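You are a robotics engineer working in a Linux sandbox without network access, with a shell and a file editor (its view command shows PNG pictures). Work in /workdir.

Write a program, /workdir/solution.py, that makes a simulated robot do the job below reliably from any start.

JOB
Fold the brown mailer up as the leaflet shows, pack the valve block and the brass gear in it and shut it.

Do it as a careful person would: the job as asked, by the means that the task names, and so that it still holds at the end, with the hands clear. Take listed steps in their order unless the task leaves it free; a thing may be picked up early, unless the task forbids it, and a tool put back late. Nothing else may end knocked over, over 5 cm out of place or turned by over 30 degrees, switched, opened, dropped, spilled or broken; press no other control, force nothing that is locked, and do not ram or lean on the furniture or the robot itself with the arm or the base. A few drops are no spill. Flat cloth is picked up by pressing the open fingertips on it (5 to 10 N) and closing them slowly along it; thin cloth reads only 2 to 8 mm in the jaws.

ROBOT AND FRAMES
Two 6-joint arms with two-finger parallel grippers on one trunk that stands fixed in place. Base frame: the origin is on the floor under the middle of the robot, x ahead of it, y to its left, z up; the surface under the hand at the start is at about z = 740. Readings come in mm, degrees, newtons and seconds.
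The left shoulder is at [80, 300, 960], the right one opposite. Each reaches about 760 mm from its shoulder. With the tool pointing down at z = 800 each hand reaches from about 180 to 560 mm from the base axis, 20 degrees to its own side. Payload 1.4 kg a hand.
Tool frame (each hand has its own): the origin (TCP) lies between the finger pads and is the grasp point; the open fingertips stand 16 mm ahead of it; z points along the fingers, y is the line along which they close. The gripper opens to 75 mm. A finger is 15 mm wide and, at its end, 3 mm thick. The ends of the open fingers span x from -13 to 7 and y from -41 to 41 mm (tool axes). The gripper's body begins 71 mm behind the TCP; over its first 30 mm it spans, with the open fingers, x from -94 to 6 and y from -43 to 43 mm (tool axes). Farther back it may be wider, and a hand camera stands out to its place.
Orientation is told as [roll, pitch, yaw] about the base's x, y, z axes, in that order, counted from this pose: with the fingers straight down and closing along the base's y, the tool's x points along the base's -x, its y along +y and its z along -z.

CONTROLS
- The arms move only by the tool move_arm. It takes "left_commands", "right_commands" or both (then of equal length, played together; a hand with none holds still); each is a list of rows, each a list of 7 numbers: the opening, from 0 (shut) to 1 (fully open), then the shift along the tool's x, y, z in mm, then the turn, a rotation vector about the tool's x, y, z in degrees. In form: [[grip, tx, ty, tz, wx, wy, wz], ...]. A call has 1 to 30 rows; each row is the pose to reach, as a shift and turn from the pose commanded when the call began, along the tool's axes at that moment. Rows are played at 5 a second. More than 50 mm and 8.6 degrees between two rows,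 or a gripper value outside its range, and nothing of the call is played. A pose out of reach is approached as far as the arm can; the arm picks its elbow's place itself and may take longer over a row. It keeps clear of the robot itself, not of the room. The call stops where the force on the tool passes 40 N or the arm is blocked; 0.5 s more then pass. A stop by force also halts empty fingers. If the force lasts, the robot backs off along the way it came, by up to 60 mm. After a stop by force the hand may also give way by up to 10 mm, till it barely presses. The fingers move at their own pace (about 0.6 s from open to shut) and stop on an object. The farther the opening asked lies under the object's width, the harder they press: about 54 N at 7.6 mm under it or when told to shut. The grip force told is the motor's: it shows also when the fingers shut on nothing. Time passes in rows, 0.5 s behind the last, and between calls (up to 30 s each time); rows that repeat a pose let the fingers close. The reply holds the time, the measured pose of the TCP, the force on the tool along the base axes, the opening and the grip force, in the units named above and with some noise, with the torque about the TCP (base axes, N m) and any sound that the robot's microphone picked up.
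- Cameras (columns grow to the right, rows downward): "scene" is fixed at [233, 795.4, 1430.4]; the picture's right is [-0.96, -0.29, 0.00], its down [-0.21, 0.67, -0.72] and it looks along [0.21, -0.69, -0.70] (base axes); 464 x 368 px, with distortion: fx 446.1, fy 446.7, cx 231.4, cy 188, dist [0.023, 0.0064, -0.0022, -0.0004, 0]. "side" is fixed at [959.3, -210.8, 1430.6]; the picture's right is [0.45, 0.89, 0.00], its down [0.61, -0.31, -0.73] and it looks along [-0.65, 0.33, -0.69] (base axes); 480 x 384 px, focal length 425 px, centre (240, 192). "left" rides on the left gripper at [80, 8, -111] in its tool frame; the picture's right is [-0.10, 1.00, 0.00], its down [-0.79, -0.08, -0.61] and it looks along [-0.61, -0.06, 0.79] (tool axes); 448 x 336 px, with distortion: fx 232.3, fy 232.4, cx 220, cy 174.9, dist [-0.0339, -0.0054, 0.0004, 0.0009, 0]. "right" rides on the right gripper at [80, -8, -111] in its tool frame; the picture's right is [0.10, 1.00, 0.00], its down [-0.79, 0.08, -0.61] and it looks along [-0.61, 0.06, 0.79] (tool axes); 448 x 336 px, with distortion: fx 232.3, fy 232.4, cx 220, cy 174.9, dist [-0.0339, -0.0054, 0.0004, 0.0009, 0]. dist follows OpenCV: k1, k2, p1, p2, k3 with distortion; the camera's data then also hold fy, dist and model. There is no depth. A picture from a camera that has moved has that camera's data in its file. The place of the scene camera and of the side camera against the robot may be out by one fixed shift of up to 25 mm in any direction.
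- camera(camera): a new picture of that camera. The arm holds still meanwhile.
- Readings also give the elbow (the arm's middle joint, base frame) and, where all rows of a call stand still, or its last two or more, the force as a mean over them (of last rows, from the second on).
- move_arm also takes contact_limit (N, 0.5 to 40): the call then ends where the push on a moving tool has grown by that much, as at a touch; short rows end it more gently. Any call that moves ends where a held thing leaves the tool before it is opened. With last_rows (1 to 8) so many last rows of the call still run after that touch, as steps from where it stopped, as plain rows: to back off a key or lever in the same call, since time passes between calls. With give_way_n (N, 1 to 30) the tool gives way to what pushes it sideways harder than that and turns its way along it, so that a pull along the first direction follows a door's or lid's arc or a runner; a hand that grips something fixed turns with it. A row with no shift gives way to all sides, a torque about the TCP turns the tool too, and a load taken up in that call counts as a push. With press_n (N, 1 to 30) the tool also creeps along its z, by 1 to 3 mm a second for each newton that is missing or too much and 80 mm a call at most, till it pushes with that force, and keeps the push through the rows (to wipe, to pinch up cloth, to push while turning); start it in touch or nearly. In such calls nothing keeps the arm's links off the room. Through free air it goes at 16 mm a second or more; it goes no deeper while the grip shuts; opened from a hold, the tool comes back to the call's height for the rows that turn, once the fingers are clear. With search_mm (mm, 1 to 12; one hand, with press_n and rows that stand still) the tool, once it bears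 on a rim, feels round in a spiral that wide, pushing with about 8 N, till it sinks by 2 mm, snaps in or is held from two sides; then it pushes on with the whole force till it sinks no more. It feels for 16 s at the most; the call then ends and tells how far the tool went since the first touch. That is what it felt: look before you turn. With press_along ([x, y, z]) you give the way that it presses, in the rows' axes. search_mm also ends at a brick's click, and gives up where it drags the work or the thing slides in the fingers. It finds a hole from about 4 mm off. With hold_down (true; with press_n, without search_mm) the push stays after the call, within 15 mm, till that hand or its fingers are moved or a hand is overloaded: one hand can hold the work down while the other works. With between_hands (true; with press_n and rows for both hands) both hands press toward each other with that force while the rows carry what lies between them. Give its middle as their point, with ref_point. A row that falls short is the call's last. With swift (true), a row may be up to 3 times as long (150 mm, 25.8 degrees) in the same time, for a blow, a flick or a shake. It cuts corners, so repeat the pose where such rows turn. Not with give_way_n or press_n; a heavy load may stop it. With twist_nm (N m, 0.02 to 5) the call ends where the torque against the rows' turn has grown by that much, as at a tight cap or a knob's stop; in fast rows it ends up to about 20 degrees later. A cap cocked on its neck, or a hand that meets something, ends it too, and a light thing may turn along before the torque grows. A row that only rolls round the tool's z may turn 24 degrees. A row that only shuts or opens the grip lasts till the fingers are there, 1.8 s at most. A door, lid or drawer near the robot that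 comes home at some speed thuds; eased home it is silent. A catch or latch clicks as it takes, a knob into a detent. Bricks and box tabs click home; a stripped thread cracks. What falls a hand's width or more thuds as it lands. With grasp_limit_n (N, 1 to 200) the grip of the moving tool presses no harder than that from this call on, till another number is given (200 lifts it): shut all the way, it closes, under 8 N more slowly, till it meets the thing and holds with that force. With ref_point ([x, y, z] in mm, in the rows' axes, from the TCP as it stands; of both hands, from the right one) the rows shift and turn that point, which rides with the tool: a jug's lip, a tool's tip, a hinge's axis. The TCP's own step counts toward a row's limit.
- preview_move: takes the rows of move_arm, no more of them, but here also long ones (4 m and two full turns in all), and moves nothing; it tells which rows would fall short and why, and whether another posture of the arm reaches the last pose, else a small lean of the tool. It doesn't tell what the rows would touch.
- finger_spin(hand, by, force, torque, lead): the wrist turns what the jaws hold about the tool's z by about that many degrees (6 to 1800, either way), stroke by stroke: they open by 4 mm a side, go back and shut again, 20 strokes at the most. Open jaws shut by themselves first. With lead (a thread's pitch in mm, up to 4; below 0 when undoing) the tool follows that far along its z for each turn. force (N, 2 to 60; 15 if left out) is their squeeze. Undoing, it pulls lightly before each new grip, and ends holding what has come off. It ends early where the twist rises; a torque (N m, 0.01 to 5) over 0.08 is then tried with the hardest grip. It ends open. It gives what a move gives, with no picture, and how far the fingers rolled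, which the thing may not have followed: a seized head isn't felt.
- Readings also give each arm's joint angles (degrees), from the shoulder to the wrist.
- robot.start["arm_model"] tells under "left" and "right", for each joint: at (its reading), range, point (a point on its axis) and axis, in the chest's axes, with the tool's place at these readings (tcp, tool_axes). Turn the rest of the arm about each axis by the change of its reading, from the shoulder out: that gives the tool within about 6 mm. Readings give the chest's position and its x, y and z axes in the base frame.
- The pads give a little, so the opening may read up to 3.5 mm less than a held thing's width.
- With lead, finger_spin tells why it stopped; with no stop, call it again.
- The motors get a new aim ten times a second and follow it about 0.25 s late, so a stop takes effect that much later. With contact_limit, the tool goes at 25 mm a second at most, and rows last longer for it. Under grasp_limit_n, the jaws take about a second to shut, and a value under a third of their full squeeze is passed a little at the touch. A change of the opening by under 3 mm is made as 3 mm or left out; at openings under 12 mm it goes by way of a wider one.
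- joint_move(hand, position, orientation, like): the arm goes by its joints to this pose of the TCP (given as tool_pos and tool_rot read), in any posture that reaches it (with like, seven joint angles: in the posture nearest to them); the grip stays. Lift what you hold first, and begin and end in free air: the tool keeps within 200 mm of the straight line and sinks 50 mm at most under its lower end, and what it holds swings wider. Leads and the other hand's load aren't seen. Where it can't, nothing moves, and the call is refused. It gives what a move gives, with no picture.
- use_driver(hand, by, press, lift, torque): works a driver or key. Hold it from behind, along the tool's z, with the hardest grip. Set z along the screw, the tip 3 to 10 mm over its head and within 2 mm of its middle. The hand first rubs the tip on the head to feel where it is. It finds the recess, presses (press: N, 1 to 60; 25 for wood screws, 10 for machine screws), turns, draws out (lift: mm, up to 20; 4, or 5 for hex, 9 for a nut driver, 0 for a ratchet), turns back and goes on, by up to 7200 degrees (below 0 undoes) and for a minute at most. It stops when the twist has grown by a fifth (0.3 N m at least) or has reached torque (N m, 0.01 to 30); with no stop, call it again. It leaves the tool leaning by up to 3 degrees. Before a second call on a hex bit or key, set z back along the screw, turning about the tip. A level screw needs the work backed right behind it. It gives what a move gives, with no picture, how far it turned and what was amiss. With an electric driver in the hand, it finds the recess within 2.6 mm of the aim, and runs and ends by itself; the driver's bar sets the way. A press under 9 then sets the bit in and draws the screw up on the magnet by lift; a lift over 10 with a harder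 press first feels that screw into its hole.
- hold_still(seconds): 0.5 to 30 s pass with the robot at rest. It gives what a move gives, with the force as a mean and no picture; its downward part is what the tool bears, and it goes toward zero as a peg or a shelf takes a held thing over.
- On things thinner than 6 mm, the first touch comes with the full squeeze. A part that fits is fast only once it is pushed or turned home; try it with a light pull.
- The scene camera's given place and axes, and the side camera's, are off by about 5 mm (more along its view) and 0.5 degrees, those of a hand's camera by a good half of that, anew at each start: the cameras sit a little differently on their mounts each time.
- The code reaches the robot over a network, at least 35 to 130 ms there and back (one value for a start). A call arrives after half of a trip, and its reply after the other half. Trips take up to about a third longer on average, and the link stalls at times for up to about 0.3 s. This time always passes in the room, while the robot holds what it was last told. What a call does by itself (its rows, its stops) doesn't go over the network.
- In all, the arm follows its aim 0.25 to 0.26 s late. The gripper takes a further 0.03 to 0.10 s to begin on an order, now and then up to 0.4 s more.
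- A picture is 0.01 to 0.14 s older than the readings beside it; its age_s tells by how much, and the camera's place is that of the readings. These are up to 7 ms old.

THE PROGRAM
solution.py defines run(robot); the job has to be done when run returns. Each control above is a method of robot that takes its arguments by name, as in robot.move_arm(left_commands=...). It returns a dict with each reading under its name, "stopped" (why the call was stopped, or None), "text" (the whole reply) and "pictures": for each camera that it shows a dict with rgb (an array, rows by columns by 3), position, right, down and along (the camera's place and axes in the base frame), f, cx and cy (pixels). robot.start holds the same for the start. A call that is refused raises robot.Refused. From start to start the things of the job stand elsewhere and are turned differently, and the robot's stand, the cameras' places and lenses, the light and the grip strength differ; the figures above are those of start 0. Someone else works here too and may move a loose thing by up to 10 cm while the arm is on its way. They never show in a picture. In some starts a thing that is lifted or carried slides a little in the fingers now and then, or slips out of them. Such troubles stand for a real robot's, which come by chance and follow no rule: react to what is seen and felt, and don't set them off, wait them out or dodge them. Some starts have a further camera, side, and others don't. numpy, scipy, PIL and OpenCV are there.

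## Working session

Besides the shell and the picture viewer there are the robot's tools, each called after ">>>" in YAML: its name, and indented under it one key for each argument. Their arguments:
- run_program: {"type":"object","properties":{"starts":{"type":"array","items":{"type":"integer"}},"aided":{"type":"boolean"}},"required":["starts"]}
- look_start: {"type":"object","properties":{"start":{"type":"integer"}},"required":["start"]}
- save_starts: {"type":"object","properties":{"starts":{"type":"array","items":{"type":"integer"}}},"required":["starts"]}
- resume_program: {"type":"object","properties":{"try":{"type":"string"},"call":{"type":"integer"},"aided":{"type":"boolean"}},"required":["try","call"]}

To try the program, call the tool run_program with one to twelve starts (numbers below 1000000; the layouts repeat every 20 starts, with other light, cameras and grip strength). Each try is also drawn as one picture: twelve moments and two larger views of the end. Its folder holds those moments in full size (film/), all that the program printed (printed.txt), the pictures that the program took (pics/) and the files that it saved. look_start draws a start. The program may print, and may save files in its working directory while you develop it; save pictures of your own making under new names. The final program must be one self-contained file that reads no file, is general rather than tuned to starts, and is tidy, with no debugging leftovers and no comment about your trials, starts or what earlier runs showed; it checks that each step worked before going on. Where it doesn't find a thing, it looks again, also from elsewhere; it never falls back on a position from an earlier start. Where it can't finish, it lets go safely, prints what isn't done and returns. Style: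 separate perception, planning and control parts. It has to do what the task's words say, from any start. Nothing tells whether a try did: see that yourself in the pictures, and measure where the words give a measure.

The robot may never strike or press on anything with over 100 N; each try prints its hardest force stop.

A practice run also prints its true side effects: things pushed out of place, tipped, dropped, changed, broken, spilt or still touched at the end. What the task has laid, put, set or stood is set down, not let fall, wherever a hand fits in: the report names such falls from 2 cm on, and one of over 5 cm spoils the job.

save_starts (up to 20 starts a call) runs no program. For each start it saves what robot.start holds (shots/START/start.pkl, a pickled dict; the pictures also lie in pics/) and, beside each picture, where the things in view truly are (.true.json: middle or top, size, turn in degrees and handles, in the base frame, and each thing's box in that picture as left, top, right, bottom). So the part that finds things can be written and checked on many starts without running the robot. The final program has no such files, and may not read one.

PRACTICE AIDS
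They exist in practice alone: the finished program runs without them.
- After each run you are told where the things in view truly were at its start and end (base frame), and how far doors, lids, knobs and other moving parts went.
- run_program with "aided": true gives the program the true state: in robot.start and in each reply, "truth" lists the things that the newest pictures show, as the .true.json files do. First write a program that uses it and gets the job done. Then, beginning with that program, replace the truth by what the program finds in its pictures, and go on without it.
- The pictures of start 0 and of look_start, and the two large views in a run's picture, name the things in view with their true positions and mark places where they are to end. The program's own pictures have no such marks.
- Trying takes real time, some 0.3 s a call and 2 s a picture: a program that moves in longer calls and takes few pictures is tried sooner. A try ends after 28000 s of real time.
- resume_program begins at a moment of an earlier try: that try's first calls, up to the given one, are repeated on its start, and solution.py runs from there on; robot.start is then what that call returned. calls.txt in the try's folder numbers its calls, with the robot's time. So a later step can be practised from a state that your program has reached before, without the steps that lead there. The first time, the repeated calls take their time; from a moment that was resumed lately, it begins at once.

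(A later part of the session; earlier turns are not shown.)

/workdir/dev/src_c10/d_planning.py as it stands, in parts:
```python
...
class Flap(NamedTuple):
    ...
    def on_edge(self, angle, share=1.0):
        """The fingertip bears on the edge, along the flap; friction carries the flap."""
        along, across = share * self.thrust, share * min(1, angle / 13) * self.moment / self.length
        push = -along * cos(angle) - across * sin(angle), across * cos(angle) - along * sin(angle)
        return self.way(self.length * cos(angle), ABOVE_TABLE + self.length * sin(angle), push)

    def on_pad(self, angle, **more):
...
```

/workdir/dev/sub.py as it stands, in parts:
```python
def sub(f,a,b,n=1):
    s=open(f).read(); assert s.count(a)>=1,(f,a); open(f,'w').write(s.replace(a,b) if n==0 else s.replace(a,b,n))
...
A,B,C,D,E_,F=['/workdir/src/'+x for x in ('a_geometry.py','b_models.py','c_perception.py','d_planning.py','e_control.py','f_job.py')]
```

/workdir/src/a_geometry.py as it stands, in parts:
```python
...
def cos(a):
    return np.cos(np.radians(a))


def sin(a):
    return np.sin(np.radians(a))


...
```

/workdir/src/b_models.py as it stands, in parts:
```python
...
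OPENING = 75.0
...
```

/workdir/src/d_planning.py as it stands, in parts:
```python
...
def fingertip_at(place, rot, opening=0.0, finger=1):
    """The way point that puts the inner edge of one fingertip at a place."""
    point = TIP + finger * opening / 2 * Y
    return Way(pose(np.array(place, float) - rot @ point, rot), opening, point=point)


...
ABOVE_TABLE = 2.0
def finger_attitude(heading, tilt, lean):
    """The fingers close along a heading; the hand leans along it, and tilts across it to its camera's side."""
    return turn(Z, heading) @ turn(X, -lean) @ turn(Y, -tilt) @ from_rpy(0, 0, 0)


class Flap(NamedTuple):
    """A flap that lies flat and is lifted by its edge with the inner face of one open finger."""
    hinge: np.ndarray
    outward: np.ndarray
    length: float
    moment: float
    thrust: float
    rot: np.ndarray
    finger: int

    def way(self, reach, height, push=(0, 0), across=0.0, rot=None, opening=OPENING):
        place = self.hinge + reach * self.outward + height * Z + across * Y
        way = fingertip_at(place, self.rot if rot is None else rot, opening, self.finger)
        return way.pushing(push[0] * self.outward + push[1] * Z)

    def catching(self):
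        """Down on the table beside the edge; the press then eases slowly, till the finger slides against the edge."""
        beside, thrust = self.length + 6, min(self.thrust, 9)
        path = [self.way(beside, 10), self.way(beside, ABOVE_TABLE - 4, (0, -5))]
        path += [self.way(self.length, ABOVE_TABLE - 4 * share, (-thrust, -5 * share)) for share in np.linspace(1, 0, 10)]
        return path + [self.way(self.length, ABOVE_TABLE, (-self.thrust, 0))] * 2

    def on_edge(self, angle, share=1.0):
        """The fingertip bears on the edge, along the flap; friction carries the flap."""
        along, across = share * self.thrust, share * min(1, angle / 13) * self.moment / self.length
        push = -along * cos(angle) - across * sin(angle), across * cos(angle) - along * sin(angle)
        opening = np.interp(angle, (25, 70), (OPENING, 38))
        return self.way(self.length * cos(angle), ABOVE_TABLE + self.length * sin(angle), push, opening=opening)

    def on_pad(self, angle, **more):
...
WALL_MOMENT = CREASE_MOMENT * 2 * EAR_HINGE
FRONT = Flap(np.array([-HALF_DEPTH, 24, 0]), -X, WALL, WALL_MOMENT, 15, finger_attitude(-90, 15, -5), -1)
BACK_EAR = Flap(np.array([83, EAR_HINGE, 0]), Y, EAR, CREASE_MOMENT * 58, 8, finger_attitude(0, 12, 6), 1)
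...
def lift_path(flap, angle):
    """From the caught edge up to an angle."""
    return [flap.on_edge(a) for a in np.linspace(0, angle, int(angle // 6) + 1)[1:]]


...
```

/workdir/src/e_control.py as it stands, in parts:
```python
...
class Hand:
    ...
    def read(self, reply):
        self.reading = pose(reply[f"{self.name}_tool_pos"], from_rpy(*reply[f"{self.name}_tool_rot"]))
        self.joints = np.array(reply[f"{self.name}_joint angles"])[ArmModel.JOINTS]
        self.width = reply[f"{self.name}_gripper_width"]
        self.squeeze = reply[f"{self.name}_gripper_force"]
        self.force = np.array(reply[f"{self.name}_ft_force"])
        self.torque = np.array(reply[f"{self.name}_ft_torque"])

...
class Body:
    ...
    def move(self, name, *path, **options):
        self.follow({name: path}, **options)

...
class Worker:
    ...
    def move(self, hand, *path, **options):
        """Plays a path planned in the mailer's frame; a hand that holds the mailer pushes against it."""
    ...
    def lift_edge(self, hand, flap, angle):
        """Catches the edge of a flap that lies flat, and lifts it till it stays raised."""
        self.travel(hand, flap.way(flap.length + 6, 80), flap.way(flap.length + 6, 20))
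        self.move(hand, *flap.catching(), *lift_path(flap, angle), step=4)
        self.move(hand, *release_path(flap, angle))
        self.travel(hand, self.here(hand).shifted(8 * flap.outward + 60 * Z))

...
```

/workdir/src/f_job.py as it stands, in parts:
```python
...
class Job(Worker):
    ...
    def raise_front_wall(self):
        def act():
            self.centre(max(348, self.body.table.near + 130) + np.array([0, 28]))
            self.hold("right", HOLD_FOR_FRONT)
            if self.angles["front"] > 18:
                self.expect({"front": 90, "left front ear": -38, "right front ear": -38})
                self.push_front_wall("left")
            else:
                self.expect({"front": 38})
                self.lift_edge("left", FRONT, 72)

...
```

```bash
cd /workdir && cat dev/dbg.py dev/xU.py dev/x41.py dev/build.sh dev/lg.sh; ls runs | tail -20
```

```text
# ---------------------------------------------------------------- development helpers
import pickle, base64, time, traceback, builtins, io, sys, types
np.set_printoptions(precision=1, suppress=True, linewidth=200)
def push(self, point):
    """The force with which a point of the tool pushes; the joints with least friction count most."""
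    tool, points, axes = self.model.chain(self.joints)
    borne = np.cross(axes, (tool[:3, 3] - points) / 1000) @ self.force + axes @ self.torque
    levers = np.cross(axes, (apply(tool, point) - points) / 1000)
    return -np.linalg.lstsq(levers / ArmModel.DRAG[:, None], borne / ArmModel.DRAG, rcond=None)[0]

def wait(self, seconds=0.5):
    self._take_in(self.robot.hold_still(seconds=seconds))

Hand.push, Body.wait, Hand.adrift = push, wait, False
AB = {'front wall': 'front', 'back wall': 'back', 'lid': 'lid', 'tuck flap': 'tuck'}
for _h in HANDS:
    AB.update({f'{_h} front ear': f'{_h} front ear', f'{_h} back ear': f'{_h} back ear', f'{_h} outer wall': f'{_h} outer',
               f'{_h} wall top': f'{_h} rim', f'{_h} inner wall': f'{_h} inner', f'{_h} lid wing': f'{_h} wing'})
def short(n): return ''.join(x[0] for x in n.split()) if ' ' in n else n[0].upper()
TEXT, CASES, ITEMLOG = [], [], []
TRUTH, FIRST, LAST, STATES = False, 0, 99, {}
def log(*a): TEXT.append(' '.join(map(str, a)))
def print(*a): builtins.print(*a); log('PRINT', *a)
def site(k=1):
    st = [f'{f.name}:{f.lineno}' for f in traceback.extract_stack() if f.name not in ('move', 'travel', '<module>', 'call', 'diff', '_play', '_traced', 'follow', 'run', 'site', 'post', 'carry', '<listcomp>', '<genexpr>', '<lambda>')]
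    return '>'.join(st[-k:])
class Spy:
    seen = None; body = None
    def diff(s, name, r):
        f = s.fine(); now = dict(x=f[0, 3], y=f[1, 3], yaw=yaw_of(f), tilt=s.T['brown mailer']['tilt'], **{short(k): v for k, v in s.angles().items()})
        for k in ('valve block', 'brass gear', 'leaflet'):
            if k in s.T: now.update({short(k) + a: v for a, v in zip('xyz', s.T[k].get('centre', ()))})
        if s.seen is None: s.seen = now
        ch = {k: v for k, v in now.items() if abs(v - s.seen.get(k, 0)) > (1.5 if k in ('x', 'y', 'yaw') else 2.5)}
        F = [np.linalg.norm(r[f'{h}_ft_force']) for h in HANDS]
        if ch or max(F) > 15:
            log(f'  ~{s.n} {site()} F={F[0]:.0f},{F[1]:.0f} w={r["left_gripper_width"]:.0f},{r["right_gripper_width"]:.0f}', ' '.join(f'{k}={v:.0f}' for k, v in ch.items())); s.seen = {**s.seen, **ch}
    def __init__(s, robot, n=0):
        s.r = robot; s.start = robot.start; s.Refused = robot.Refused; s.n = n; s.T = {}; s.fresh = set(); s.last = dict(robot.start); s.take(robot.start)
    def take(s, r):
        s.last.update(r)
        for t in r.get('truth', []): s.T[t['name'].replace('brown mailer ', '')] = t
        if 'truth' in r: s.fresh = {AB.get(t['name'].replace('brown mailer ', '')) for t in r['truth']}
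    def __getattr__(s, name):
        def call(**kw):
            r = getattr(s.r, name)(**kw); s.n += 1; s.take(r)
            extra = {k: v for k, v in r.items() if not k.startswith(('left_', 'right_', 'chest', 'truth', 'pict', 'text', 'time', 'stopped', 'taken', 'stops so far', 'left joints', 'right joints'))}
            if extra or r.get('stopped'): log(f'  #{s.n} EXTRA {site(2)}', str(extra)[:200], r.get('stopped'))
            if 'brown mailer' in s.T and 'left_ft_force' in r: s.diff(name, r)
            return r
        return call
    def frame(s):
        m = s.T['brown mailer']; return on_table(*m['centre'][:2], m['yaw'] + 90, TABLE)
    def fine(s):
        A, B = [(0, 0)], [s.T['brown mailer']['centre'][:2]]
        for k, p in (('front wall', (-56.5, 0)), ('back wall', (56.5, 0)), ('left outer wall', (0, 98.2)), ('right outer wall', (0, -98.2))):
            if k in s.T and np.linalg.norm(apply(s.frame(), (*p, 0))[:2] - s.T[k]['pivot'][:2]) < 4: A.append(p); B.append(s.T[k]['pivot'][:2])
        if len(A) < 3: return s.frame()
        a, b = np.array(A) @ (1, 1j), np.array(B) @ (1, 1j); r = ((b - b.mean()) * (a - a.mean()).conj()).sum(); r /= abs(r); c = b.mean() - r * a.mean()
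        return on_table(c.real, c.imag, np.degrees(np.angle(r)), TABLE)
    def boxed(s): return s.angles().get('right inner', 0) > 80 and s.angles().get('right outer', 0) > 85
    def angles(s): return {v: s.T[k]['now'] for k, v in AB.items() if k in s.T}
    def state(s):
        m = s.T.get('brown mailer')
        if not m: return ''
        f = s.fine()
        return f"{f[0,3]:.1f} {f[1,3]:.1f} y{yaw_of(f):.1f} t{m['tilt']} " + ' '.join(f"{short(k)}={v:.0f}{'' if k in s.fresh else '?'}" for k, v in s.angles().items() if abs(v) >= 1.5 and not (s.boxed() and k not in ('lid', 'tuck') and 87 < v < 92.5))
def sh(job, h, tag=''):
    body, frame = job.body, job.mailer.frame; H = body[h]; tip = H.aim.point; I = inverse(frame); r = lambda v: ' '.join(f'{x:.1f}' for x in v)
    log(f"#{body.robot.n} {tag} {h[0]} tip={r(apply(I @ H.pose, tip))} err={r(apply(I @ H.pose, tip) - apply(I @ H.aim.pose, tip))} P={r(H.push(tip) @ frame[:3, :3])} |F|={np.linalg.norm(H.force):.0f} w={H.width:.0f}/{H.squeeze:.0f} | {body.robot.state()}")
def _module():
    m = types.ModuleType('sol'); m.__dict__.update(globals()); sys.modules['sol'] = m
    for v in list(globals().values()):
        if isinstance(v, (type, types.FunctionType)) and v.__module__ == __name__: v.__module__ = 'sol'
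def save(name, job):
    _module(); spy, views = job.body.robot, job.views; job.body.robot, job.views = None, []
    pickle.dump(dict(job=job, n=spy.n, T=spy.T, time=spy.last['time']), open(f'{name}.pkl', 'wb')); job.body.robot, job.views = spy, views
def restore(robot):
    class U(pickle.Unpickler):
        def find_class(s, m, n): return globals()[n] if m == 'sol' else super().find_class(m, n)
    d = U(io.BytesIO(base64.b64decode(STATE))).load(); spy = Spy(robot, d['n']); spy.T = {**d['T'], **spy.T}; job = d['job']; job.body.robot = spy
    for H in job.body.hands.values(): H.read(robot.start)
    known = [v for v in globals().values() if isinstance(v, Hold)]
    job.holds = {h: (next((k for k in known if np.allclose(k.way.pose, by.way.pose)), by) if isinstance(by, Hold) else by, w) for h, (by, w) in job.holds.items()}
    return job
_png = lambda a: cv2.imencode('.png', a)[1]
_init = View.__init__
def _view_init(view, picture, *a):
    _init(view, picture, *a); view.picture = {k: v for k, v in picture.items() if k != 'rgb'}
View.__init__ = _view_init
def packed(job, view):
    return dict(hand=view.hand, joints=view.joints, pose=view.pose, hidden=_png(view.hidden), picture={**view.picture, 'rgb': _png(view.rgb)}, colour=job.body[view.hand].card_colour)
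def truth(job):
    spy = job.body.robot; spy.camera(camera='scene'); job.body.wait()
    return Mailer(spy.fine(), spy.angles())
_recognise = Job.recognise
def _logged(job, guesses, loose, spread):
    t = time.process_time(); seen, agreement = _recognise(job, guesses, loose, spread); t = time.process_time() - t
    true, spy = truth(job), job.body.robot
    off = ' '.join(f'{short(k)}:{seen.angles[k]:.0f}/{true.angles[k]:.0f}' for k in CREASES if abs(seen.angles[k] - true.angles[k]) > 4)
    log(f'#{spy.n} t={spy.last["time"]:.0f} SEE{len(CASES)}', spy.state(), '| err', motion_vector(inverse(true.frame) @ seen.frame)[[0, 1, 5]], off, f'a={agreement:.2f} {t:.0f}s')
    CASES.append(dict(n=spy.n, step=job.step, views=[packed(job, v) for v in job.views], guesses=[(g.frame, g.angles) for g in guesses], loose=loose, spread=spread,
                      frame=true.frame, angles=true.angles, tilt=spy.T['brown mailer']['tilt'], items={k: spy.T.get(k) for k in ('valve block', 'brass gear')}, table=vars(job.body.table)))
    return (true, 1.0) if TRUTH else (seen, agreement)
Job.recognise = _logged
_sight = Job.best_sight
def _logged_sight(job, item, views):
    frame, fit = _sight(job, item, views); spy = job.body.robot; t = spy.T.get(item.name)
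    log(f'#{spy.n} SIGHT {site(2).split('>')[0]} {item.name} views={len(views)} fit={fit:.2f}', None if frame is None else np.r_[frame[:2, 3], yaw_of(frame)], t and (t['centre'], t['yaw']))
    if len(views) == 1: ITEMLOG.append(dict(n=spy.n, item=item.name, view=packed(job, views[0]), true=t, table=vars(job.body.table)))
    return frame, fit
Job.best_sight = _logged_sight
_peek = Job.look_into_box
def _logged_peek(job, hand):
    view = _peek(job, hand); spy = job.body.robot; job.body.wait(); log(f'#{spy.n} PEEK', hand, *[f'{i.name} {share_in_box(view, i, job.mailer.frame):.2f} {apply(inverse(spy.fine()), spy.T[i.name]["centre"])}' for i in ITEMS])
    ITEMLOG.append(dict(n=spy.n, item='box', view=packed(job, view), true={k: spy.T.get(k) for k in ('valve block', 'brass gear')}, frame=spy.fine(), angles=spy.angles(), table=vars(job.body.table)))
    return view
Job.look_into_box = _logged_peek
TRACE, JOB = [], []
_play0 = Body._play
def _traced(body, rows, **o):
    aims = rows[-1]
    try: _play0(body, rows, **o)
    finally:
        frame = JOB[0].mailer.frame if JOB and JOB[0].mailer else np.eye(4); I = inverse(frame); r = lambda v: ','.join(f'{x:.0f}' for x in v); q = lambda v: ','.join(f'{x:.1f}' for x in v)
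        TRACE.append(f'{body.robot.n} {site()} ' + ' | '.join(f"{h[0]} at={r(apply(I @ w.pose, w.point))} err={q(apply(I @ body[h].pose, w.point) - apply(I @ w.pose, w.point))} ff={r(w.force @ frame[:3, :3])} P={r(body[h].push(w.point) @ frame[:3, :3])} F={np.linalg.norm(body[h].force):.0f} w={body[h].width:.0f}" for h, w in aims.items()))
        if TEXT and TEXT[-1].startswith(f'  ~{body.robot.n} '): TRACE[-1] += ' >> ' + ' '.join(TEXT[-1].split()[4:])
Body._play = _traced
def go(job, first, last):
    JOB[:] = [job]
    spy = job.body.robot
    for k, (name, step) in list(enumerate(job.steps()))[first:last + 1]:
        job.step = k
        if k: save(f's{k}', job)
        log(f'=== {k} {name} call {spy.n} t={spy.last["time"]:.0f}'); step()
        if k == 0:
            true = truth(job); log('survey err', motion_vector(inverse(true.frame) @ job.mailer.frame)[[0, 1, 5]], job.body.table.near, job.body.table.far, job.body.table.sides)
    save(f's{k + 1}', job); log(f'=== {k + 1} END call {spy.n} t={spy.last["time"]:.0f}')
def main(robot):
    job = restore(robot) if FIRST else Job(Body(Spy(robot)))
    try:
        if FIRST: job.step = FIRST; job.views = job.look_from([h for h in HANDS if h not in job.holds], LOOKOUTS) if FIRST in (1, 10, 11) else []
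        go(job, FIRST, LAST); job.free_hands()
    except (Unfinished, Trouble) as t:
        print('STOPPED', job.step, t); job.back_off()
    truth(job); print(job.body.robot.state())
def run(robot):
    try: main(robot)
    except Exception: print(traceback.format_exc()[-700:])
    finally:
        pickle.dump(CASES, open('cases.pkl', 'wb')); pickle.dump(ITEMLOG, open('items.pkl', 'wb')); open('trace.txt', 'w').write('\n'.join(TRACE) + '\n'); open('log.txt', 'w').write('\n'.join(TEXT) + '\n')
TRUTH = False
FIRST, LAST = 3, 3
#!/bin/bash
# dev/build.sh [experiment file] [state pickle]: builds solution.py
cd /workdir
cat src/[a-z]_*.py > solution.py
if [ -n "$1" ]; then
  cat dev/dbg.py >> solution.py
  if [ -n "$2" ]; then echo "STATE='$(base64 -w0 $2)'" >> solution.py; fi
  cat $1 >> solution.py
fi
python3 -c "import solution"
#!/bin/bash
# dev/lg.sh RUN_startN [from-step] [to-step]: concise log
sed -n "/=== ${2:-0} /,/=== ${3:-99} /p" /workdir/runs/$1/log.txt | grep -v "^  ~\|SIGHT\|{'stops so far[^}]*} None" | sed "s/ [lr][fb]e[=:][-0-9?/]*//g; s/(the readings.*//; s/ out of reach, approached as far as the arm can//; s/'stops so far[^}]*//; s/ a=/ /; s/the force on the tool passed its limit//" | cut -c1-${W:-150}
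081_start13
082_start13
083_start17
084_start13
084_start17
084_start19
085_start0
085_start12
085_start13
085_start16
085_start18
085_start19
085_start3
085_start5
085_start7
085_start9
086_start12
087_start12
088_start18
089_start18
```

```bash
cd /workdir && for r in 089_start18 088_start18; do echo == $r; grep -n "lift_edge" runs/$r/trace.txt | cut -c1-230; done; for r in 085_start12 085_start5 085_start7 085_start13; do echo == $r; grep "lift_edge" runs/$r/trace.txt | grep -E "l at=-[0-9]+,24" | grep ">>" | cut -c1-230; done
```

```text
== 089_start18
13:136 lift_edge:1452 l at=-125,24,20 err=-2.4,3.4,-0.2 ff=0,0,0 P=0,1,-1 F=1 w=75 | r at=36,8,5 err=-3.7,-3.4,-5.9 ff=0,0,-16 P=-4,3,-25 F=26 w=0 >> 
14:137 lift_edge:1453 l at=-114,24,28 err=9.2,3.7,3.1 ff=16,0,-1 P=15,-2,0 F=15 w=75 | r at=36,8,5 err=-10.2,-2.9,-8.2 ff=-8,-0,-16 P=-9,5,-25 F=28 w=0 >> F=27
15:138 lift_edge:1453 l at=-76,24,62 err=40.7,-1.0,-0.5 ff=10,0,-12 P=4,-3,-0 F=5 w=40 | r at=36,8,5 err=-10.7,-2.8,-8.0 ff=-8,-0,-16 P=-9,5,-24 F=27 w=0 >> x=417 F=8
16:139 lift_edge:1454 l at=-118,24,40 err=4.1,-0.7,0.0 ff=0,0,0 P=-3,2,1 F=4 w=68 | r at=36,8,5 err=-5.6,-2.4,-5.7 ff=0,0,-16 P=-4,4,-24 F=25 w=0 >> 
17:140 lift_edge:1455 l at=-126,24,100 err=5.4,-3.8,-0.3 ff=0,0,0 P=0,-1,2 F=3 w=68 | r at=36,8,5 err=-5.6,-2.4,-5.7 ff=0,0,-16 P=-4,3,-25 F=25 w=0 >> 
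22:149 lift_edge:1452 l at=-125,24,20 err=-5.5,4.4,1.7 ff=0,0,0 P=-0,1,-2 F=2 w=75 | r at=36,5,5 err=-5.6,-2.0,-5.6 ff=0,0,-16 P=-3,4,-24 F=25 w=0 >> 
23:150 lift_edge:1453 l at=-114,24,28 err=14.7,3.4,4.3 ff=16,-0,-1 P=14,-3,-1 F=14 w=75 | r at=36,5,5 err=-10.3,-2.4,-7.5 ff=-8,0,-16 P=-12,4,-25 F=30 w=0 >> F=38
24:151 lift_edge:1453 l at=-76,24,62 err=28.3,-1.0,-3.3 ff=10,-0,-12 P=2,2,-2 F=3 w=37 | r at=36,5,5 err=-10.6,-2.3,-7.3 ff=-8,0,-16 P=-11,4,-24 F=28 w=0 >> F=98
25:152 lift_edge:1454 l at=-118,24,40 err=4.3,0.2,-0.4 ff=0,0,0 P=-3,2,2 F=4 w=67 | r at=36,5,5 err=-4.5,-1.9,-4.9 ff=0,0,-16 P=-1,4,-25 F=26 w=0 >> F=51
26:153 lift_edge:1455 l at=-126,24,100 err=7.3,-2.4,-1.0 ff=0,0,0 P=-1,-0,1 F=2 w=67 | r at=36,5,5 err=-4.5,-1.9,-4.9 ff=0,0,-16 P=-2,4,-25 F=26 w=0 >> 
== 088_start18
== 085_start12
174 lift_edge:1400 l at=-125,24,20 err=-3.6,3.8,0.3 ff=0,0,0 P=0,-0,-3 F=2 w=75 | r at=36,8,5 err=-2.3,-6.3,-5.9 ff=0,0,-16 P=-5,5,-25 F=28 w=0 >> 
175 lift_edge:1401 l at=-110,24,34 err=53.0,-16.0,11.2 ff=12,0,-0 P=1,1,3 F=3 w=75 | r at=36,8,5 err=-18.7,-3.8,-7.9 ff=-10,0,-16 P=-10,3,-22 F=27 w=0 >> x=405 y=3
176 lift_edge:1401 l at=-67,24,64 err=28.5,-0.4,-3.9 ff=8,0,-9 P=5,-2,-3 F=8 w=75 | r at=36,8,5 err=-18.9,-3.0,-5.5 ff=-6,-0,-16 P=-5,4,-25 F=25 w=0 >> x=402
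177 lift_edge:1402 l at=-115,24,44 err=3.2,1.6,-1.3 ff=0,0,0 P=-3,2,1 F=4 w=75 | r at=36,8,5 err=-14.7,-2.2,-4.2 ff=0,0,-16 P=-3,2,-23 F=24 w=0 >> 
178 lift_edge:1403 l at=-123,24,104 err=7.0,-1.7,-2.5 ff=0,0,0 P=-1,0,2 F=2 w=75 | r at=36,8,5 err=-14.6,-2.2,-4.2 ff=0,0,-16 P=-3,2,-25 F=25 w=0 >> 
219 lift_edge:1400 l at=-125,24,20 err=-4.3,0.7,2.5 ff=0,0,0 P=-0,0,-3 F=3 w=75 | r at=36,8,5 err=-3.3,-1.6,-3.5 ff=0,0,-16 P=-0,3,-21 F=22 w=0 >> 
220 lift_edge:1401 l at=-110,24,34 err=8.4,1.0,3.5 ff=12,0,-0 P=11,-0,1 F=10 w=75 | r at=36,8,5 err=-10.1,-2.6,-5.6 ff=-10,-0,-16 P=-15,4,-23 F=29 w=0 >> F=36
221 lift_edge:1401 l at=-67,24,64 err=19.1,-0.2,-5.7 ff=8,0,-9 P=8,-2,-0 F=8 w=75 | r at=36,8,5 err=-8.7,-2.7,-5.0 ff=-6,-0,-16 P=-10,4,-22 F=26 w=0 >> F=96
222 lift_edge:1402 l at=-115,24,44 err=2.1,1.1,-1.4 ff=0,0,0 P=-4,2,2 F=5 w=75 | r at=36,8,5 err=-3.5,-1.2,-3.6 ff=0,0,-16 P=-1,4,-21 F=21 w=0 >> F=48
223 lift_edge:1403 l at=-123,24,104 err=4.2,-6.3,-0.3 ff=0,0,0 P=-1,-0,2 F=2 w=75 | r at=36,8,5 err=-3.5,-1.2,-3.6 ff=0,0,-16 P=-1,5,-21 F=22 w=0 >> 
== 085_start5
167 lift_edge:1400 l at=-125,24,20 err=-2.9,4.3,0.1 ff=0,0,0 P=-0,-1,-2 F=2 w=75 | r at=36,8,5 err=-2.5,-3.4,-4.9 ff=0,0,-16 P=-2,5,-25 F=28 w=0 >> 
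168 lift_edge:1401 l at=-110,24,34 err=6.1,4.9,2.1 ff=12,-0,-0 P=11,-1,0 F=11 w=75 | r at=36,8,5 err=-10.9,-4.5,-8.8 ff=-10,0,-16 P=-15,5,-23 F=29 w=0 >> x=364 F=34
169 lift_edge:1401 l at=-67,24,64 err=10.7,5.3,-1.4 ff=8,-0,-9 P=6,-4,-12 F=14 w=75 | r at=36,8,5 err=-8.4,-4.1,-6.7 ff=-6,0,-16 P=-10,4,-25 F=29 w=0 >> F=89
170 lift_edge:1402 l at=-115,24,44 err=1.6,0.7,-0.7 ff=0,0,0 P=-3,2,1 F=4 w=75 | r at=36,8,5 err=-4.3,-2.8,-4.9 ff=0,0,-16 P=-4,4,-25 F=27 w=0 >> F=41
171 lift_edge:1403 l at=-123,24,104 err=4.1,-2.4,-1.5 ff=0,0,0 P=-1,-0,1 F=2 w=75 | r at=36,8,5 err=-4.3,-2.8,-4.9 ff=0,0,-16 P=-5,4,-25 F=27 w=0 >> 
== 085_start7
170 lift_edge:1400 l at=-125,24,20 err=-3.6,4.6,1.5 ff=0,0,0 P=-0,1,-1 F=1 w=75 | r at=36,8,5 err=-3.5,-2.8,-5.0 ff=0,0,-16 P=-3,5,-24 F=26 w=0 >> 
171 lift_edge:1401 l at=-110,24,34 err=6.4,3.5,2.0 ff=12,-0,-0 P=11,-0,1 F=11 w=75 | r at=36,8,5 err=-10.6,-3.9,-8.4 ff=-10,0,-16 P=-14,4,-22 F=28 w=0 >> F=33
172 lift_edge:1401 l at=-67,24,64 err=10.1,4.2,-0.5 ff=8,0,-9 P=7,-3,-13 F=15 w=75 | r at=36,8,5 err=-8.8,-3.8,-7.3 ff=-6,0,-16 P=-8,7,-23 F=27 w=0 >> F=87
173 lift_edge:1402 l at=-115,24,44 err=0.6,0.3,-0.3 ff=0,0,0 P=-2,1,2 F=3 w=75 | r at=36,8,5 err=-4.5,-3.1,-5.3 ff=0,0,-16 P=-3,5,-25 F=26 w=0 >> F=41
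174 lift_edge:1403 l at=-123,24,104 err=2.9,-2.7,-0.9 ff=0,0,0 P=-1,1,2 F=3 w=75 | r at=36,8,5 err=-4.5,-3.1,-5.3 ff=0,0,-16 P=-4,5,-25 F=26 w=0 >> 
== 085_start13
155 lift_edge:1400 l at=-125,24,20 err=-3.4,7.0,-4.4 ff=0,0,0 P=-1,-0,-1 F=1 w=75 | r at=36,8,5 err=-1.7,-6.0,-5.8 ff=0,0,-16 P=-4,7,-25 F=29 w=0 >> 
156 lift_edge:1401 l at=-110,24,34 err=50.9,-14.3,8.2 ff=12,0,-0 P=1,0,2 F=2 w=75 | r at=36,8,5 err=-19.2,-3.2,-7.2 ff=-10,-0,-16 P=-11,3,-23 F=28 w=0 >> x=347 y=12 yaw=0
157 lift_edge:1401 l at=-67,24,64 err=25.5,-0.7,-3.8 ff=8,0,-9 P=5,-1,-3 F=8 w=74 | r at=36,8,5 err=-19.4,-2.2,-5.3 ff=-6,-0,-16 P=-6,6,-25 F=25 w=0 >> x=344
158 lift_edge:1402 l at=-115,24,44 err=2.6,4.2,-1.8 ff=0,0,0 P=-3,2,2 F=4 w=75 | r at=36,8,5 err=-14.0,-0.7,-3.9 ff=0,0,-16 P=-1,3,-22 F=23 w=0 >> 
159 lift_edge:1403 l at=-123,24,104 err=6.2,-3.9,-3.7 ff=0,0,0 P=-0,-1,2 F=2 w=75 | r at=36,8,5 err=-14.0,-0.7,-3.9 ff=0,0,-16 P=-1,3,-23 F=24 w=0 >> 
199 lift_edge:1400 l at=-125,24,20 err=-4.6,6.2,-3.2 ff=0,0,0 P=-1,-0,-2 F=2 w=75 | r at=36,8,5 err=-2.8,-5.0,-5.4 ff=0,0,-16 P=-3,5,-24 F=27 w=0 >> 
200 lift_edge:1401 l at=-110,24,34 err=5.0,1.8,1.6 ff=12,-0,-0 P=11,-0,0 F=11 w=75 | r at=36,8,5 err=-10.9,-6.2,-9.9 ff=-10,-0,-16 P=-11,6,-24 F=29 w=0 >> y=12 F=33
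201 lift_edge:1401 l at=-67,24,64 err=25.6,-2.4,-2.2 ff=8,0,-9 P=5,-2,-2 F=8 w=75 | r at=36,8,5 err=-17.5,-3.0,-5.6 ff=-6,0,-16 P=-6,5,-27 F=26 w=0 >> x=341 y=15 F=12
202 lift_edge:1402 l at=-115,24,44 err=3.1,1.4,-0.6 ff=0,0,0 P=-3,2,1 F=4 w=75 | r at=36,8,5 err=-12.1,-1.0,-3.8 ff=0,0,-16 P=1,3,-22 F=24 w=0 >> 
203 lift_edge:1403 l at=-123,24,104 err=7.5,-4.1,-3.1 ff=0,0,0 P=-0,0,2 F=2 w=75 | r at=36,8,5 err=-12.2,-1.0,-3.8 ff=0,0,-16 P=-0,3,-22 F=23 w=0 >> 
243 lift_edge:1400 l at=-125,24,20 err=-2.0,3.7,-0.5 ff=0,0,0 P=0,-1,-1 F=2 w=74 | r at=36,8,5 err=-2.5,-4.2,-5.0 ff=0,0,-16 P=-1,3,-25 F=27 w=0 >> 
244 lift_edge:1401 l at=-110,24,34 err=19.1,0.3,1.8 ff=12,-0,-0 P=8,-1,1 F=7 w=75 | r at=36,8,5 err=-10.7,-6.3,-9.1 ff=-10,0,-16 P=-14,4,-24 F=30 w=0 >> F=51
245 lift_edge:1401 l at=-67,24,64 err=19.0,-3.0,-4.5 ff=8,-0,-9 P=7,-0,-0 F=7 w=75 | r at=36,8,5 err=-8.6,-5.8,-7.6 ff=-6,0,-16 P=-9,5,-24 F=28 w=0 >> F=97
246 lift_edge:1402 l at=-115,24,44 err=2.5,1.8,-0.7 ff=0,0,0 P=-2,1,1 F=3 w=74 | r at=36,8,5 err=-4.1,-4.5,-5.3 ff=0,0,-16 P=-5,4,-25 F=27 w=0 >> F=48
247 lift_edge:1403 l at=-123,24,104 err=5.2,-5.6,-0.9 ff=0,0,0 P=-1,0,1 F=1 w=74 | r at=36,8,5 err=-4.1,-4.4,-5.3 ff=0,0,-16 P=-4,5,-25 F=27 w=0 >> 
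```

```bash
cd /workdir && cat src/b_models.py
```

```text
# ======================================================================
# Models of the mailer and of the robot
# ======================================================================
# The mailer's frame lies in the middle of its floor panel, on the table:
# u (x) points to the lid, v (y) to the left, z up.

TABLE = 740.0
CARD = 3.0
HALF_DEPTH, HALF_WIDTH = 56.5, 98.2
WALL = 62.7
EAR_HINGE, EAR = 95.0, 52.0
LID, HALF_LID, TUCK = 109.8, 86.7, 58.0


def _mirrored(half):
    return half + [(u, -v) for u, v in reversed(half)]


def _blank():
    """name -> (parent, point on the crease, crease axis, outline in the flat blank)"""
    d, top = HALF_DEPTH, HALF_DEPTH + WALL
    front = [(-110.2, 0.1), (-113, 7), (-119.9, 10), (-119.9, 95), (-d, 95)]
    tuck = [(229, 82.6), (268.5, 82.6), (276.5, 78.7), (282.5, 72.5), (286.2, 62)]
    panels = {
        "floor": (None, None, None, _mirrored([(-d, HALF_WIDTH), (d, HALF_WIDTH)])),
        "front": ("floor", (-d, 0), Y, _mirrored(front)),
        "back": ("floor", (d, 0), -Y, _mirrored([(d, 95), (top, 95)])),
        "lid": ("back", (top, 0), -Y, _mirrored([(top, HALF_LID), (229, HALF_LID)])),
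        "tuck": ("lid", (229, 0), -Y, _mirrored(tuck)),
    }
    ear = [(59.5, 95), (59.5, 147.5), (101.3, 147.5), (116.3, 122.8), (117.3, 95)]
    wing = [(121, HALF_LID), (124.2, 100), (135.2, 115.8), (149.2, 128.8), (169.2, 141.2), (204.5, 141.2), (222.6, HALF_LID)]
    outer = [(-58, HALF_WIDTH), (-58, 161.4), (58, 161.4), (58, HALF_WIDTH)]
    rim = [(-54.3, 161.4), (-54.3, 168.1), (54.3, 168.1), (54.3, 161.4)]
    edge = [(51.4, 229.3), (40.5, 229.3), (38, 232.3), (22, 232.3), (19.5, 229.3)]
    inner = [(-53.9, 168.1), (53.9, 168.1)] + edge + [(-u, v) for u, v in reversed(edge)]
    for hand, s in SIDE.items():
        for name, parent, hinge, outline in (
                ("front ear", "front", EAR_HINGE, [(-u, v) for u, v in ear]),
                ("back ear", "back", EAR_HINGE, ear),
                ("wing", "lid", HALF_LID, wing),
                ("outer", "floor", HALF_WIDTH, outer),
                ("rim", f"{hand} outer", 161.4, rim),
                ("inner", f"{hand} rim", 168.1, inner)):
            panels[f"{hand} {name}"] = (parent, (0, s * hinge), s * X, [(u, s * v) for u, v in outline])
    return panels


PANELS = _blank()
SIDE_PARTS = ("outer", "rim", "inner")
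CREASES = [name for name in PANELS if name != "floor"]
OUTLINES = {name: np.array([(u, v, CARD / 2) for u, v in p[3]]) for name, p in PANELS.items()}


class Mailer:
    """Where the mailer lies and how far each crease is folded."""

    def __init__(self, frame, angles=None):
        self.frame = frame
        self.angles = dict.fromkeys(CREASES, 0.0)
        self.angles.update(angles or {})

    def folded(self, angles):
        return Mailer(self.frame, {**self.angles, **angles})

    def moved(self, change):
        """change: u, v and yaw, then, if given, the angle of each crease"""
        angles = {name: self.angles[name] + more for name, more in zip(CREASES, change[3:])}
        return Mailer(self.frame @ on_table(*change[:3], 0), {**self.angles, **angles})

    def panel_poses(self):
        """name -> motion that takes the flat blank's points of that panel to the base frame"""
        poses = {"floor": self.frame}
        for name in CREASES:
            parent, point, axis, _ = PANELS[name]
            poses[name] = poses[parent] @ pose_about(np.array([*point, CARD / 2]), turn(axis, self.angles[name]))
        return poses

    def stacked(self):
        return np.array(list(self.panel_poses().values()))

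    def outlines(self):
        """name -> corners of that panel in the base frame"""
        return {name: apply(m, OUTLINES[name]) for name, m in self.panel_poses().items()}

    def height(self, panel):
        """How far a panel reaches up from the table."""
        return self.outlines()[panel][:, 2].max() - TABLE


def _cuboid(x, y, z):
    return np.array([(a, b, c) for a in x for b in y for c in z], float)


class Item(NamedTuple):
    """A thing to pack. Its frame lies under its middle, with x along its length."""
    name: str
    corners: np.ndarray
    width: float
    round: bool
    hue: tuple  # weights for a pixel's tint; the sum passes 1 where the pixel shows the item
    spot: tuple  # its place in the mailer

    @property
    def radius(self):
        return np.linalg.norm(self.corners[:, :2], axis=1).max()


ITEM_HEIGHT = 16.5
BLOCK = Item("valve block", _cuboid((-40, 40), (-18, 18), (0, ITEM_HEIGHT)), 36, False, (3.6, -3.6), (1, 32))
GEAR = Item("brass gear", np.array([(24 * cos(a), 24 * sin(a), z) for a in range(0, 360, 30) for z in (0, ITEM_HEIGHT)]),
            47, True, (-3.5, 7), (2, -32))


class ArmModel:
    """Forward and inverse kinematics of one arm."""

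    JOINTS = [0, 1, 3, 4, 5, 6]
    STIFFNESS = np.array([200, 190, 200, 14.5, 14.5, 6.5])  # N m / rad, motors and links together
    DRAG = np.array([0.6, 1.6, 1.3, 0.22, 0.22, 0.08])  # N m of friction
    FRICTION = np.array([0.05, 0.22, 0.16, 0.6, 0.65, 0.55])  # degrees by which a moving joint trails

    def __init__(self, model, chest):
        self.at, self.range, points, axes = (np.array(model[k], float)[self.JOINTS]
                                             for k in ("at", "range", "point", "axis"))
        self.points, self.axes = points + chest, unit(axes)
        self.tool = pose(np.add(model["tcp"], chest), nearest_rotation(np.array(model["tool_axes"]).T))
        self.stretch = np.linalg.norm(np.diff(self.points[1:4], axis=0), axis=1).sum()
        self.middle = self.solve(pose((375, self.points[0, 1], 850), POINTING_DOWN))[0]

    def chain(self, joints):
        """The tool's pose and each joint's point and axis."""
        m, points, axes = np.eye(4), [], []
        for point, axis, angle in zip(self.points, self.axes, joints - self.at):
            points.append(apply(m, point))
            axes.append(m[:3, :3] @ axis)
            m = m @ pose_about(point, turn(axis, angle))
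        return m @ self.tool, np.array(points), np.array(axes)

    def deflection(self, joints, point, force):
        """By how much the joints must be told to go further, so that a point pushes with a force."""
        _, points, axes = self.chain(joints)
        return np.degrees(np.cross(axes, (point - points) / 1000) @ force / self.STIFFNESS)

    def links(self, joints):
        """Convex pieces that hold the arm's links and its camera."""
        tool, points, _ = self.chain(joints)
        ball = 42 * np.vstack([np.eye(3), -np.eye(3), _cuboid(*[(-0.65, 0.65)] * 3)])
        return [apply(tool, CAMERA_STICK)] + [np.vstack([a + ball, b + ball]) for a, b in zip(points[1:], points[2:])]

    def solve(self, goal, joints=None):
        """Joint angles for a tool pose, and by how much they miss it."""
        joints = self.at.copy() if joints is None else np.array(joints, float)
        for _ in range(40):
            tool, points, axes = self.chain(joints)
            error = np.r_[goal[:3, 3] - tool[:3, 3], 200 * np.radians(to_rotvec(goal[:3, :3] @ tool[:3, :3].T))]
            if np.linalg.norm(error) < 0.05:
                break
            jac = np.vstack([np.cross(axes, tool[:3, 3] - points).T, 200 * axes.T])
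            step = np.degrees(np.linalg.solve(jac.T @ jac + 25 * np.eye(6), jac.T @ error))
            joints = np.clip(joints + step * min(1.0, 25 / np.abs(step).max()), *self.range.T)
        return joints, np.linalg.norm(error)


class Calibration:
    """How an arm and its camera truly stand against what the motors read.

    The errors are six joint offsets, the camera's shift and turn on its mount, and the shift and turn of the arm's base.
    """

    USUAL = np.r_[0, 1.1, 0.25, 0.35, 0, 0, np.zeros(6), 0, 0, 0, 0, -1.15, 0]
    SPREAD = np.r_[0.4, 0.3, 0.3, 2.5, 1.8, 2.2, 2.2, 2.2, 2.5, 0.16, 0.16, 0.16, 2.5, 2.5, 2.5, 0.12, 0.2, 0.12]
    SAG = np.array([0, 0, 0, 0.003, 0.006, 0])
    WEIGHT_AT = np.array([-30.0, 0, -110])

    def __init__(self, model, errors=USUAL):
        self.model, self.errors = model, errors
        read, true = (model.chain(model.middle + offsets)[0][:3, 3] for offsets in (0, errors[:6]))
        self.base = pose(read) @ small_motion(errors[12:]) @ pose(-true)

    def offsets(self, joints):
        """True joint angles less those read."""
        tool, points, axes = self.model.chain(joints)
        return self.errors[:6] + self.SAG * (np.cross(apply(tool, self.WEIGHT_AT) - points, -Z) * axes).sum(1)

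    def correction(self, joints):
        """The motion from the tool's pose as read to its true pose."""
        return self.base @ self.model.chain(joints + self.offsets(joints))[0] @ inverse(self.model.chain(joints)[0])

    def camera(self, joints, reported):
        return self.correction(joints) @ reported @ small_motion(self.errors[6:12])


# Sections through a finger: z in the tool's frame, x of its sloping back, thickness.
FINGER = [(16, -5, 3), (-10, -26, 6), (-37, -50, 17), (-58, -90, 28), (-71, -90, 29)]
TIP = np.array([0.5, 0.0, 16.0])
PALM = np.array([6.0, 0.0, -58.7])
OPENING = 75.0
CAMERA_STICK = _cuboid((-20, 100), (-22, 22), (-138, -105))


def hand_parts(width):
    """Convex pieces of a hand in its tool frame."""
    parts = []
    for s in (1, -1):
        sections = [_cuboid((back, 6), (s * width / 2, s * (width / 2 + thick)), (z,)) for z, back, thick in FINGER]
        parts += [np.vstack(pair) for pair in zip(sections, sections[1:])]
    return parts + [_cuboid((-90, 6), (-30, 30), (-71, -61)), _cuboid((-94, 6), (-45, 45), (-101, -71)),
                    _cuboid((-73, -13), (-30, 30), (-200, -101))]
```

```bash
cd /workdir && cat dev/sub.py && python3 - <<'EOF'
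exec(open('dev/sub.py').read())
sub(D,'''    finger: int

    def way(self, reach, height, push=(0, 0), across=0.0, rot=None, opening=OPENING):
        place = self.hinge + reach * self.outward + height * Z + across * Y
        way = fingertip_at(place, self.rot if rot is None else rot, opening, self.finger)
''','''    finger: int
    opening: float = OPENING

    def way(self, reach, height, push=(0, 0), across=0.0, rot=None, opening=None):
        place = self.hinge + reach * self.outward + height * Z + across * Y
        way = fingertip_at(place, self.rot if rot is None else rot, self.opening if opening is None else opening, self.finger)
''')
sub(D,'''        opening = np.interp(angle, (25, 70), (OPENING, 38))
        return self.way(self.length * cos(angle), ABOVE_TABLE + self.length * sin(angle), push, opening=opening)
''','''        return self.way(self.length * cos(angle), ABOVE_TABLE + self.length * sin(angle), push)
''')
sub(D,"15, finger_attitude(-90, 15, -5), -1)","15, finger_attitude(-90, 15, -8), -1, 52)")
sub(E_,'''        self.move(hand, *flap.catching(), *lift_path(flap, angle), step=4)
''','''        self.move(hand, *flap.catching(), step=4)
        self.move(hand, *lift_path(flap, angle), step=7)
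''')
sub(F,'self.lift_edge("left", FRONT, 72)','self.lift_edge("left", FRONT, 66)')
EOF
dev/build.sh dev/x41.py runs/085_start18/s3.pkl
```

```text
def sub(f,a,b,n=1):
    s=open(f).read(); assert s.count(a)>=1,(f,a); open(f,'w').write(s.replace(a,b) if n==0 else s.replace(a,b,n))
def cut(f,a,b):
    s=open(f).read(); return s[s.index(a):s.index(b,s.index(a))]
A,B,C,D,E_,F=['/workdir/src/'+x for x in ('a_geometry.py','b_models.py','c_perception.py','d_planning.py','e_control.py','f_job.py')]
```

>>> resume_program:
  try: "085_start18"
  call: 117
  aided: true

```text
start 18: the program ran to its end; ended at 340 s after 56 calls; force stops 0; side effects: none; picture: runs/090_start18/film.png
truly, at the start (base frame, mm): brown mailer middle [430.0, 82.0, 741.0], turned -82.0 degrees; valve block middle [481.0, 479.0, 748.0], turned -95.0 degrees; brown mailer inside top [434.0, 83.0, 743.0], turned -82.0 degrees; brass gear middle [488.0, -265.0, 748.0], turned -96.0 degrees; brown mailer left wall top middle [408.0, 246.0, 741.0], turned to 0.0 degrees (shut 90.0, open 0.0); brown mailer left inner wall middle [403.0, 280.0, 741.0], turned to 0.0 degrees (shut 90.0, open 0.0); brown mailer left outer wall middle [413.0, 211.0, 741.0], turned to -0.0 degrees (shut 90.0, open 0.0); brown mailer left front ear middle [328.0, 189.0, 741.0], turned to -0.0 degrees (shut 90.0, open 0.0); brown mailer left back ear middle [500.0, 213.0, 741.0], turned to 0.0 degrees (shut 90.0, open 0.0); brown mailer right front ear middle [360.0, -48.0, 741.0], turned to -0.0 degrees (shut 90.0, open 0.0); brown mailer front wall middle [343.0, 70.0, 741.0], turned to 0.0 degrees (shut 90.0, open 0.0); brown mailer back wall middle [517.0, 94.0, 741.0], turned to -0.0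 degrees (shut 90.0, open 0.0); brown mailer right outer wall middle [448.0, -47.0, 741.0], turned to -0.0 degrees (shut 90.0, open 0.0); brown mailer left lid wing middle [588.0, 215.0, 741.0], turned to 0.0 degrees (shut 90.0, open 0.0); brown mailer right wall top middle [452.0, -81.0, 741.0], turned to 0.0 degrees (shut 90.0, open 0.0); brown mailer right inner wall middle [457.0, -115.0, 741.0], turned to 0.0 degrees (shut 90.0, open 0.0)
truly, at the end (base frame, mm): brown mailer middle [417.0, 1.0, 742.0], turned -90.0 degrees; valve block middle [481.0, 479.0, 748.0], turned -95.0 degrees; brown mailer inside top [421.0, 1.0, 743.0], turned -90.0 degrees; brass gear middle [427.0, -394.0, 748.0], turned -110.0 degrees; brown mailer left inner wall middle [416.0, 200.0, 742.0], turned to 0.8 degrees (shut 90.0, open 0.0); brown mailer right inner wall middle [417.0, -198.0, 743.0], turned to 0.8 degrees (shut 90.0, open 0.0); brown mailer left front ear middle [345.0, 116.0, 772.0], turned to -36.4 degrees (shut 90.0, open 0.0); brown mailer right front ear middle [346.0, -115.0, 772.0], turned to -36.4 degrees (shut 90.0, open 0.0); brown mailer left wall top middle [416.0, 166.0, 742.0], turned to 0.7 degrees (shut 90.0, open 0.0); brown mailer right wall top middle [417.0, -164.0, 742.0], turned to 0.8 degrees (shut 90.0, open 0.0); brown mailer left outer wall middle [416.0, 131.0, 742.0], turned to 0.0 degrees (shut 90.0, open 0.0); brown mailer right outer wall middle [417.0, -129.0, 742.0], turned to 0.0 degrees (shut 90.0, open 0.0); brown mailer left back ear middle [491.0, 118.0, 768.0], turned to 26.4 degrees (shut 90.0, open 0.0); brown mailer right back ear middle [498.0, -119.0, 759.0], turned to 0.0 degrees (shut 90.0, open 0.0); brown mailer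 front wall middle [360.0, 1.0, 773.0], turned to 90.9 degrees (shut 90.0, open 0.0); brown mailer left lid wing middle [570.0, 112.0, 808.0], turned to 0.0 degrees (shut 90.0, open 0.0)
truly, parts that move: brown mailer left wall top turns from 90 (shut) to 0 (open) degrees: 0 at the start, 0 to 0.7 on the way, 0.7 at the end; brown mailer left inner wall turns from 90 (shut) to 0 (open) degrees: 0 at the start, 0 to 0.8 on the way, 0.8 at the end; brown mailer left outer wall turns from 90 (shut) to 0 (open) degrees: -0 at the start, -0 to 0.7 on the way, 0 at the end; brown mailer left front ear turns from 90 (shut) to 0 (open) degrees: -0 at the start, -74.5 to -0 on the way, -36.4 at the end; brown mailer left back ear turns from 90 (shut) to 0 (open) degrees: 0 at the start, 0 to 26.8 on the way, 26.4 at the end; brown mailer right front ear turns from 90 (shut) to 0 (open) degrees: -0 at the start, -74.5 to -0 on the way, -36.4 at the end; brown mailer front wall turns from 90 (shut) to 0 (open) degrees: 0 at the start, 0 to 160.3 on the way, 90.9 at the end; brown mailer back wall turns from 90 (shut) to 0 (open) degrees: -0 at the start, -0 to 40.3 on the way, 34.4 at the end
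416.6 0.8 y0.2 t0 F=91 B=34? lfe=-36 lbe=26 rfe=-36
```

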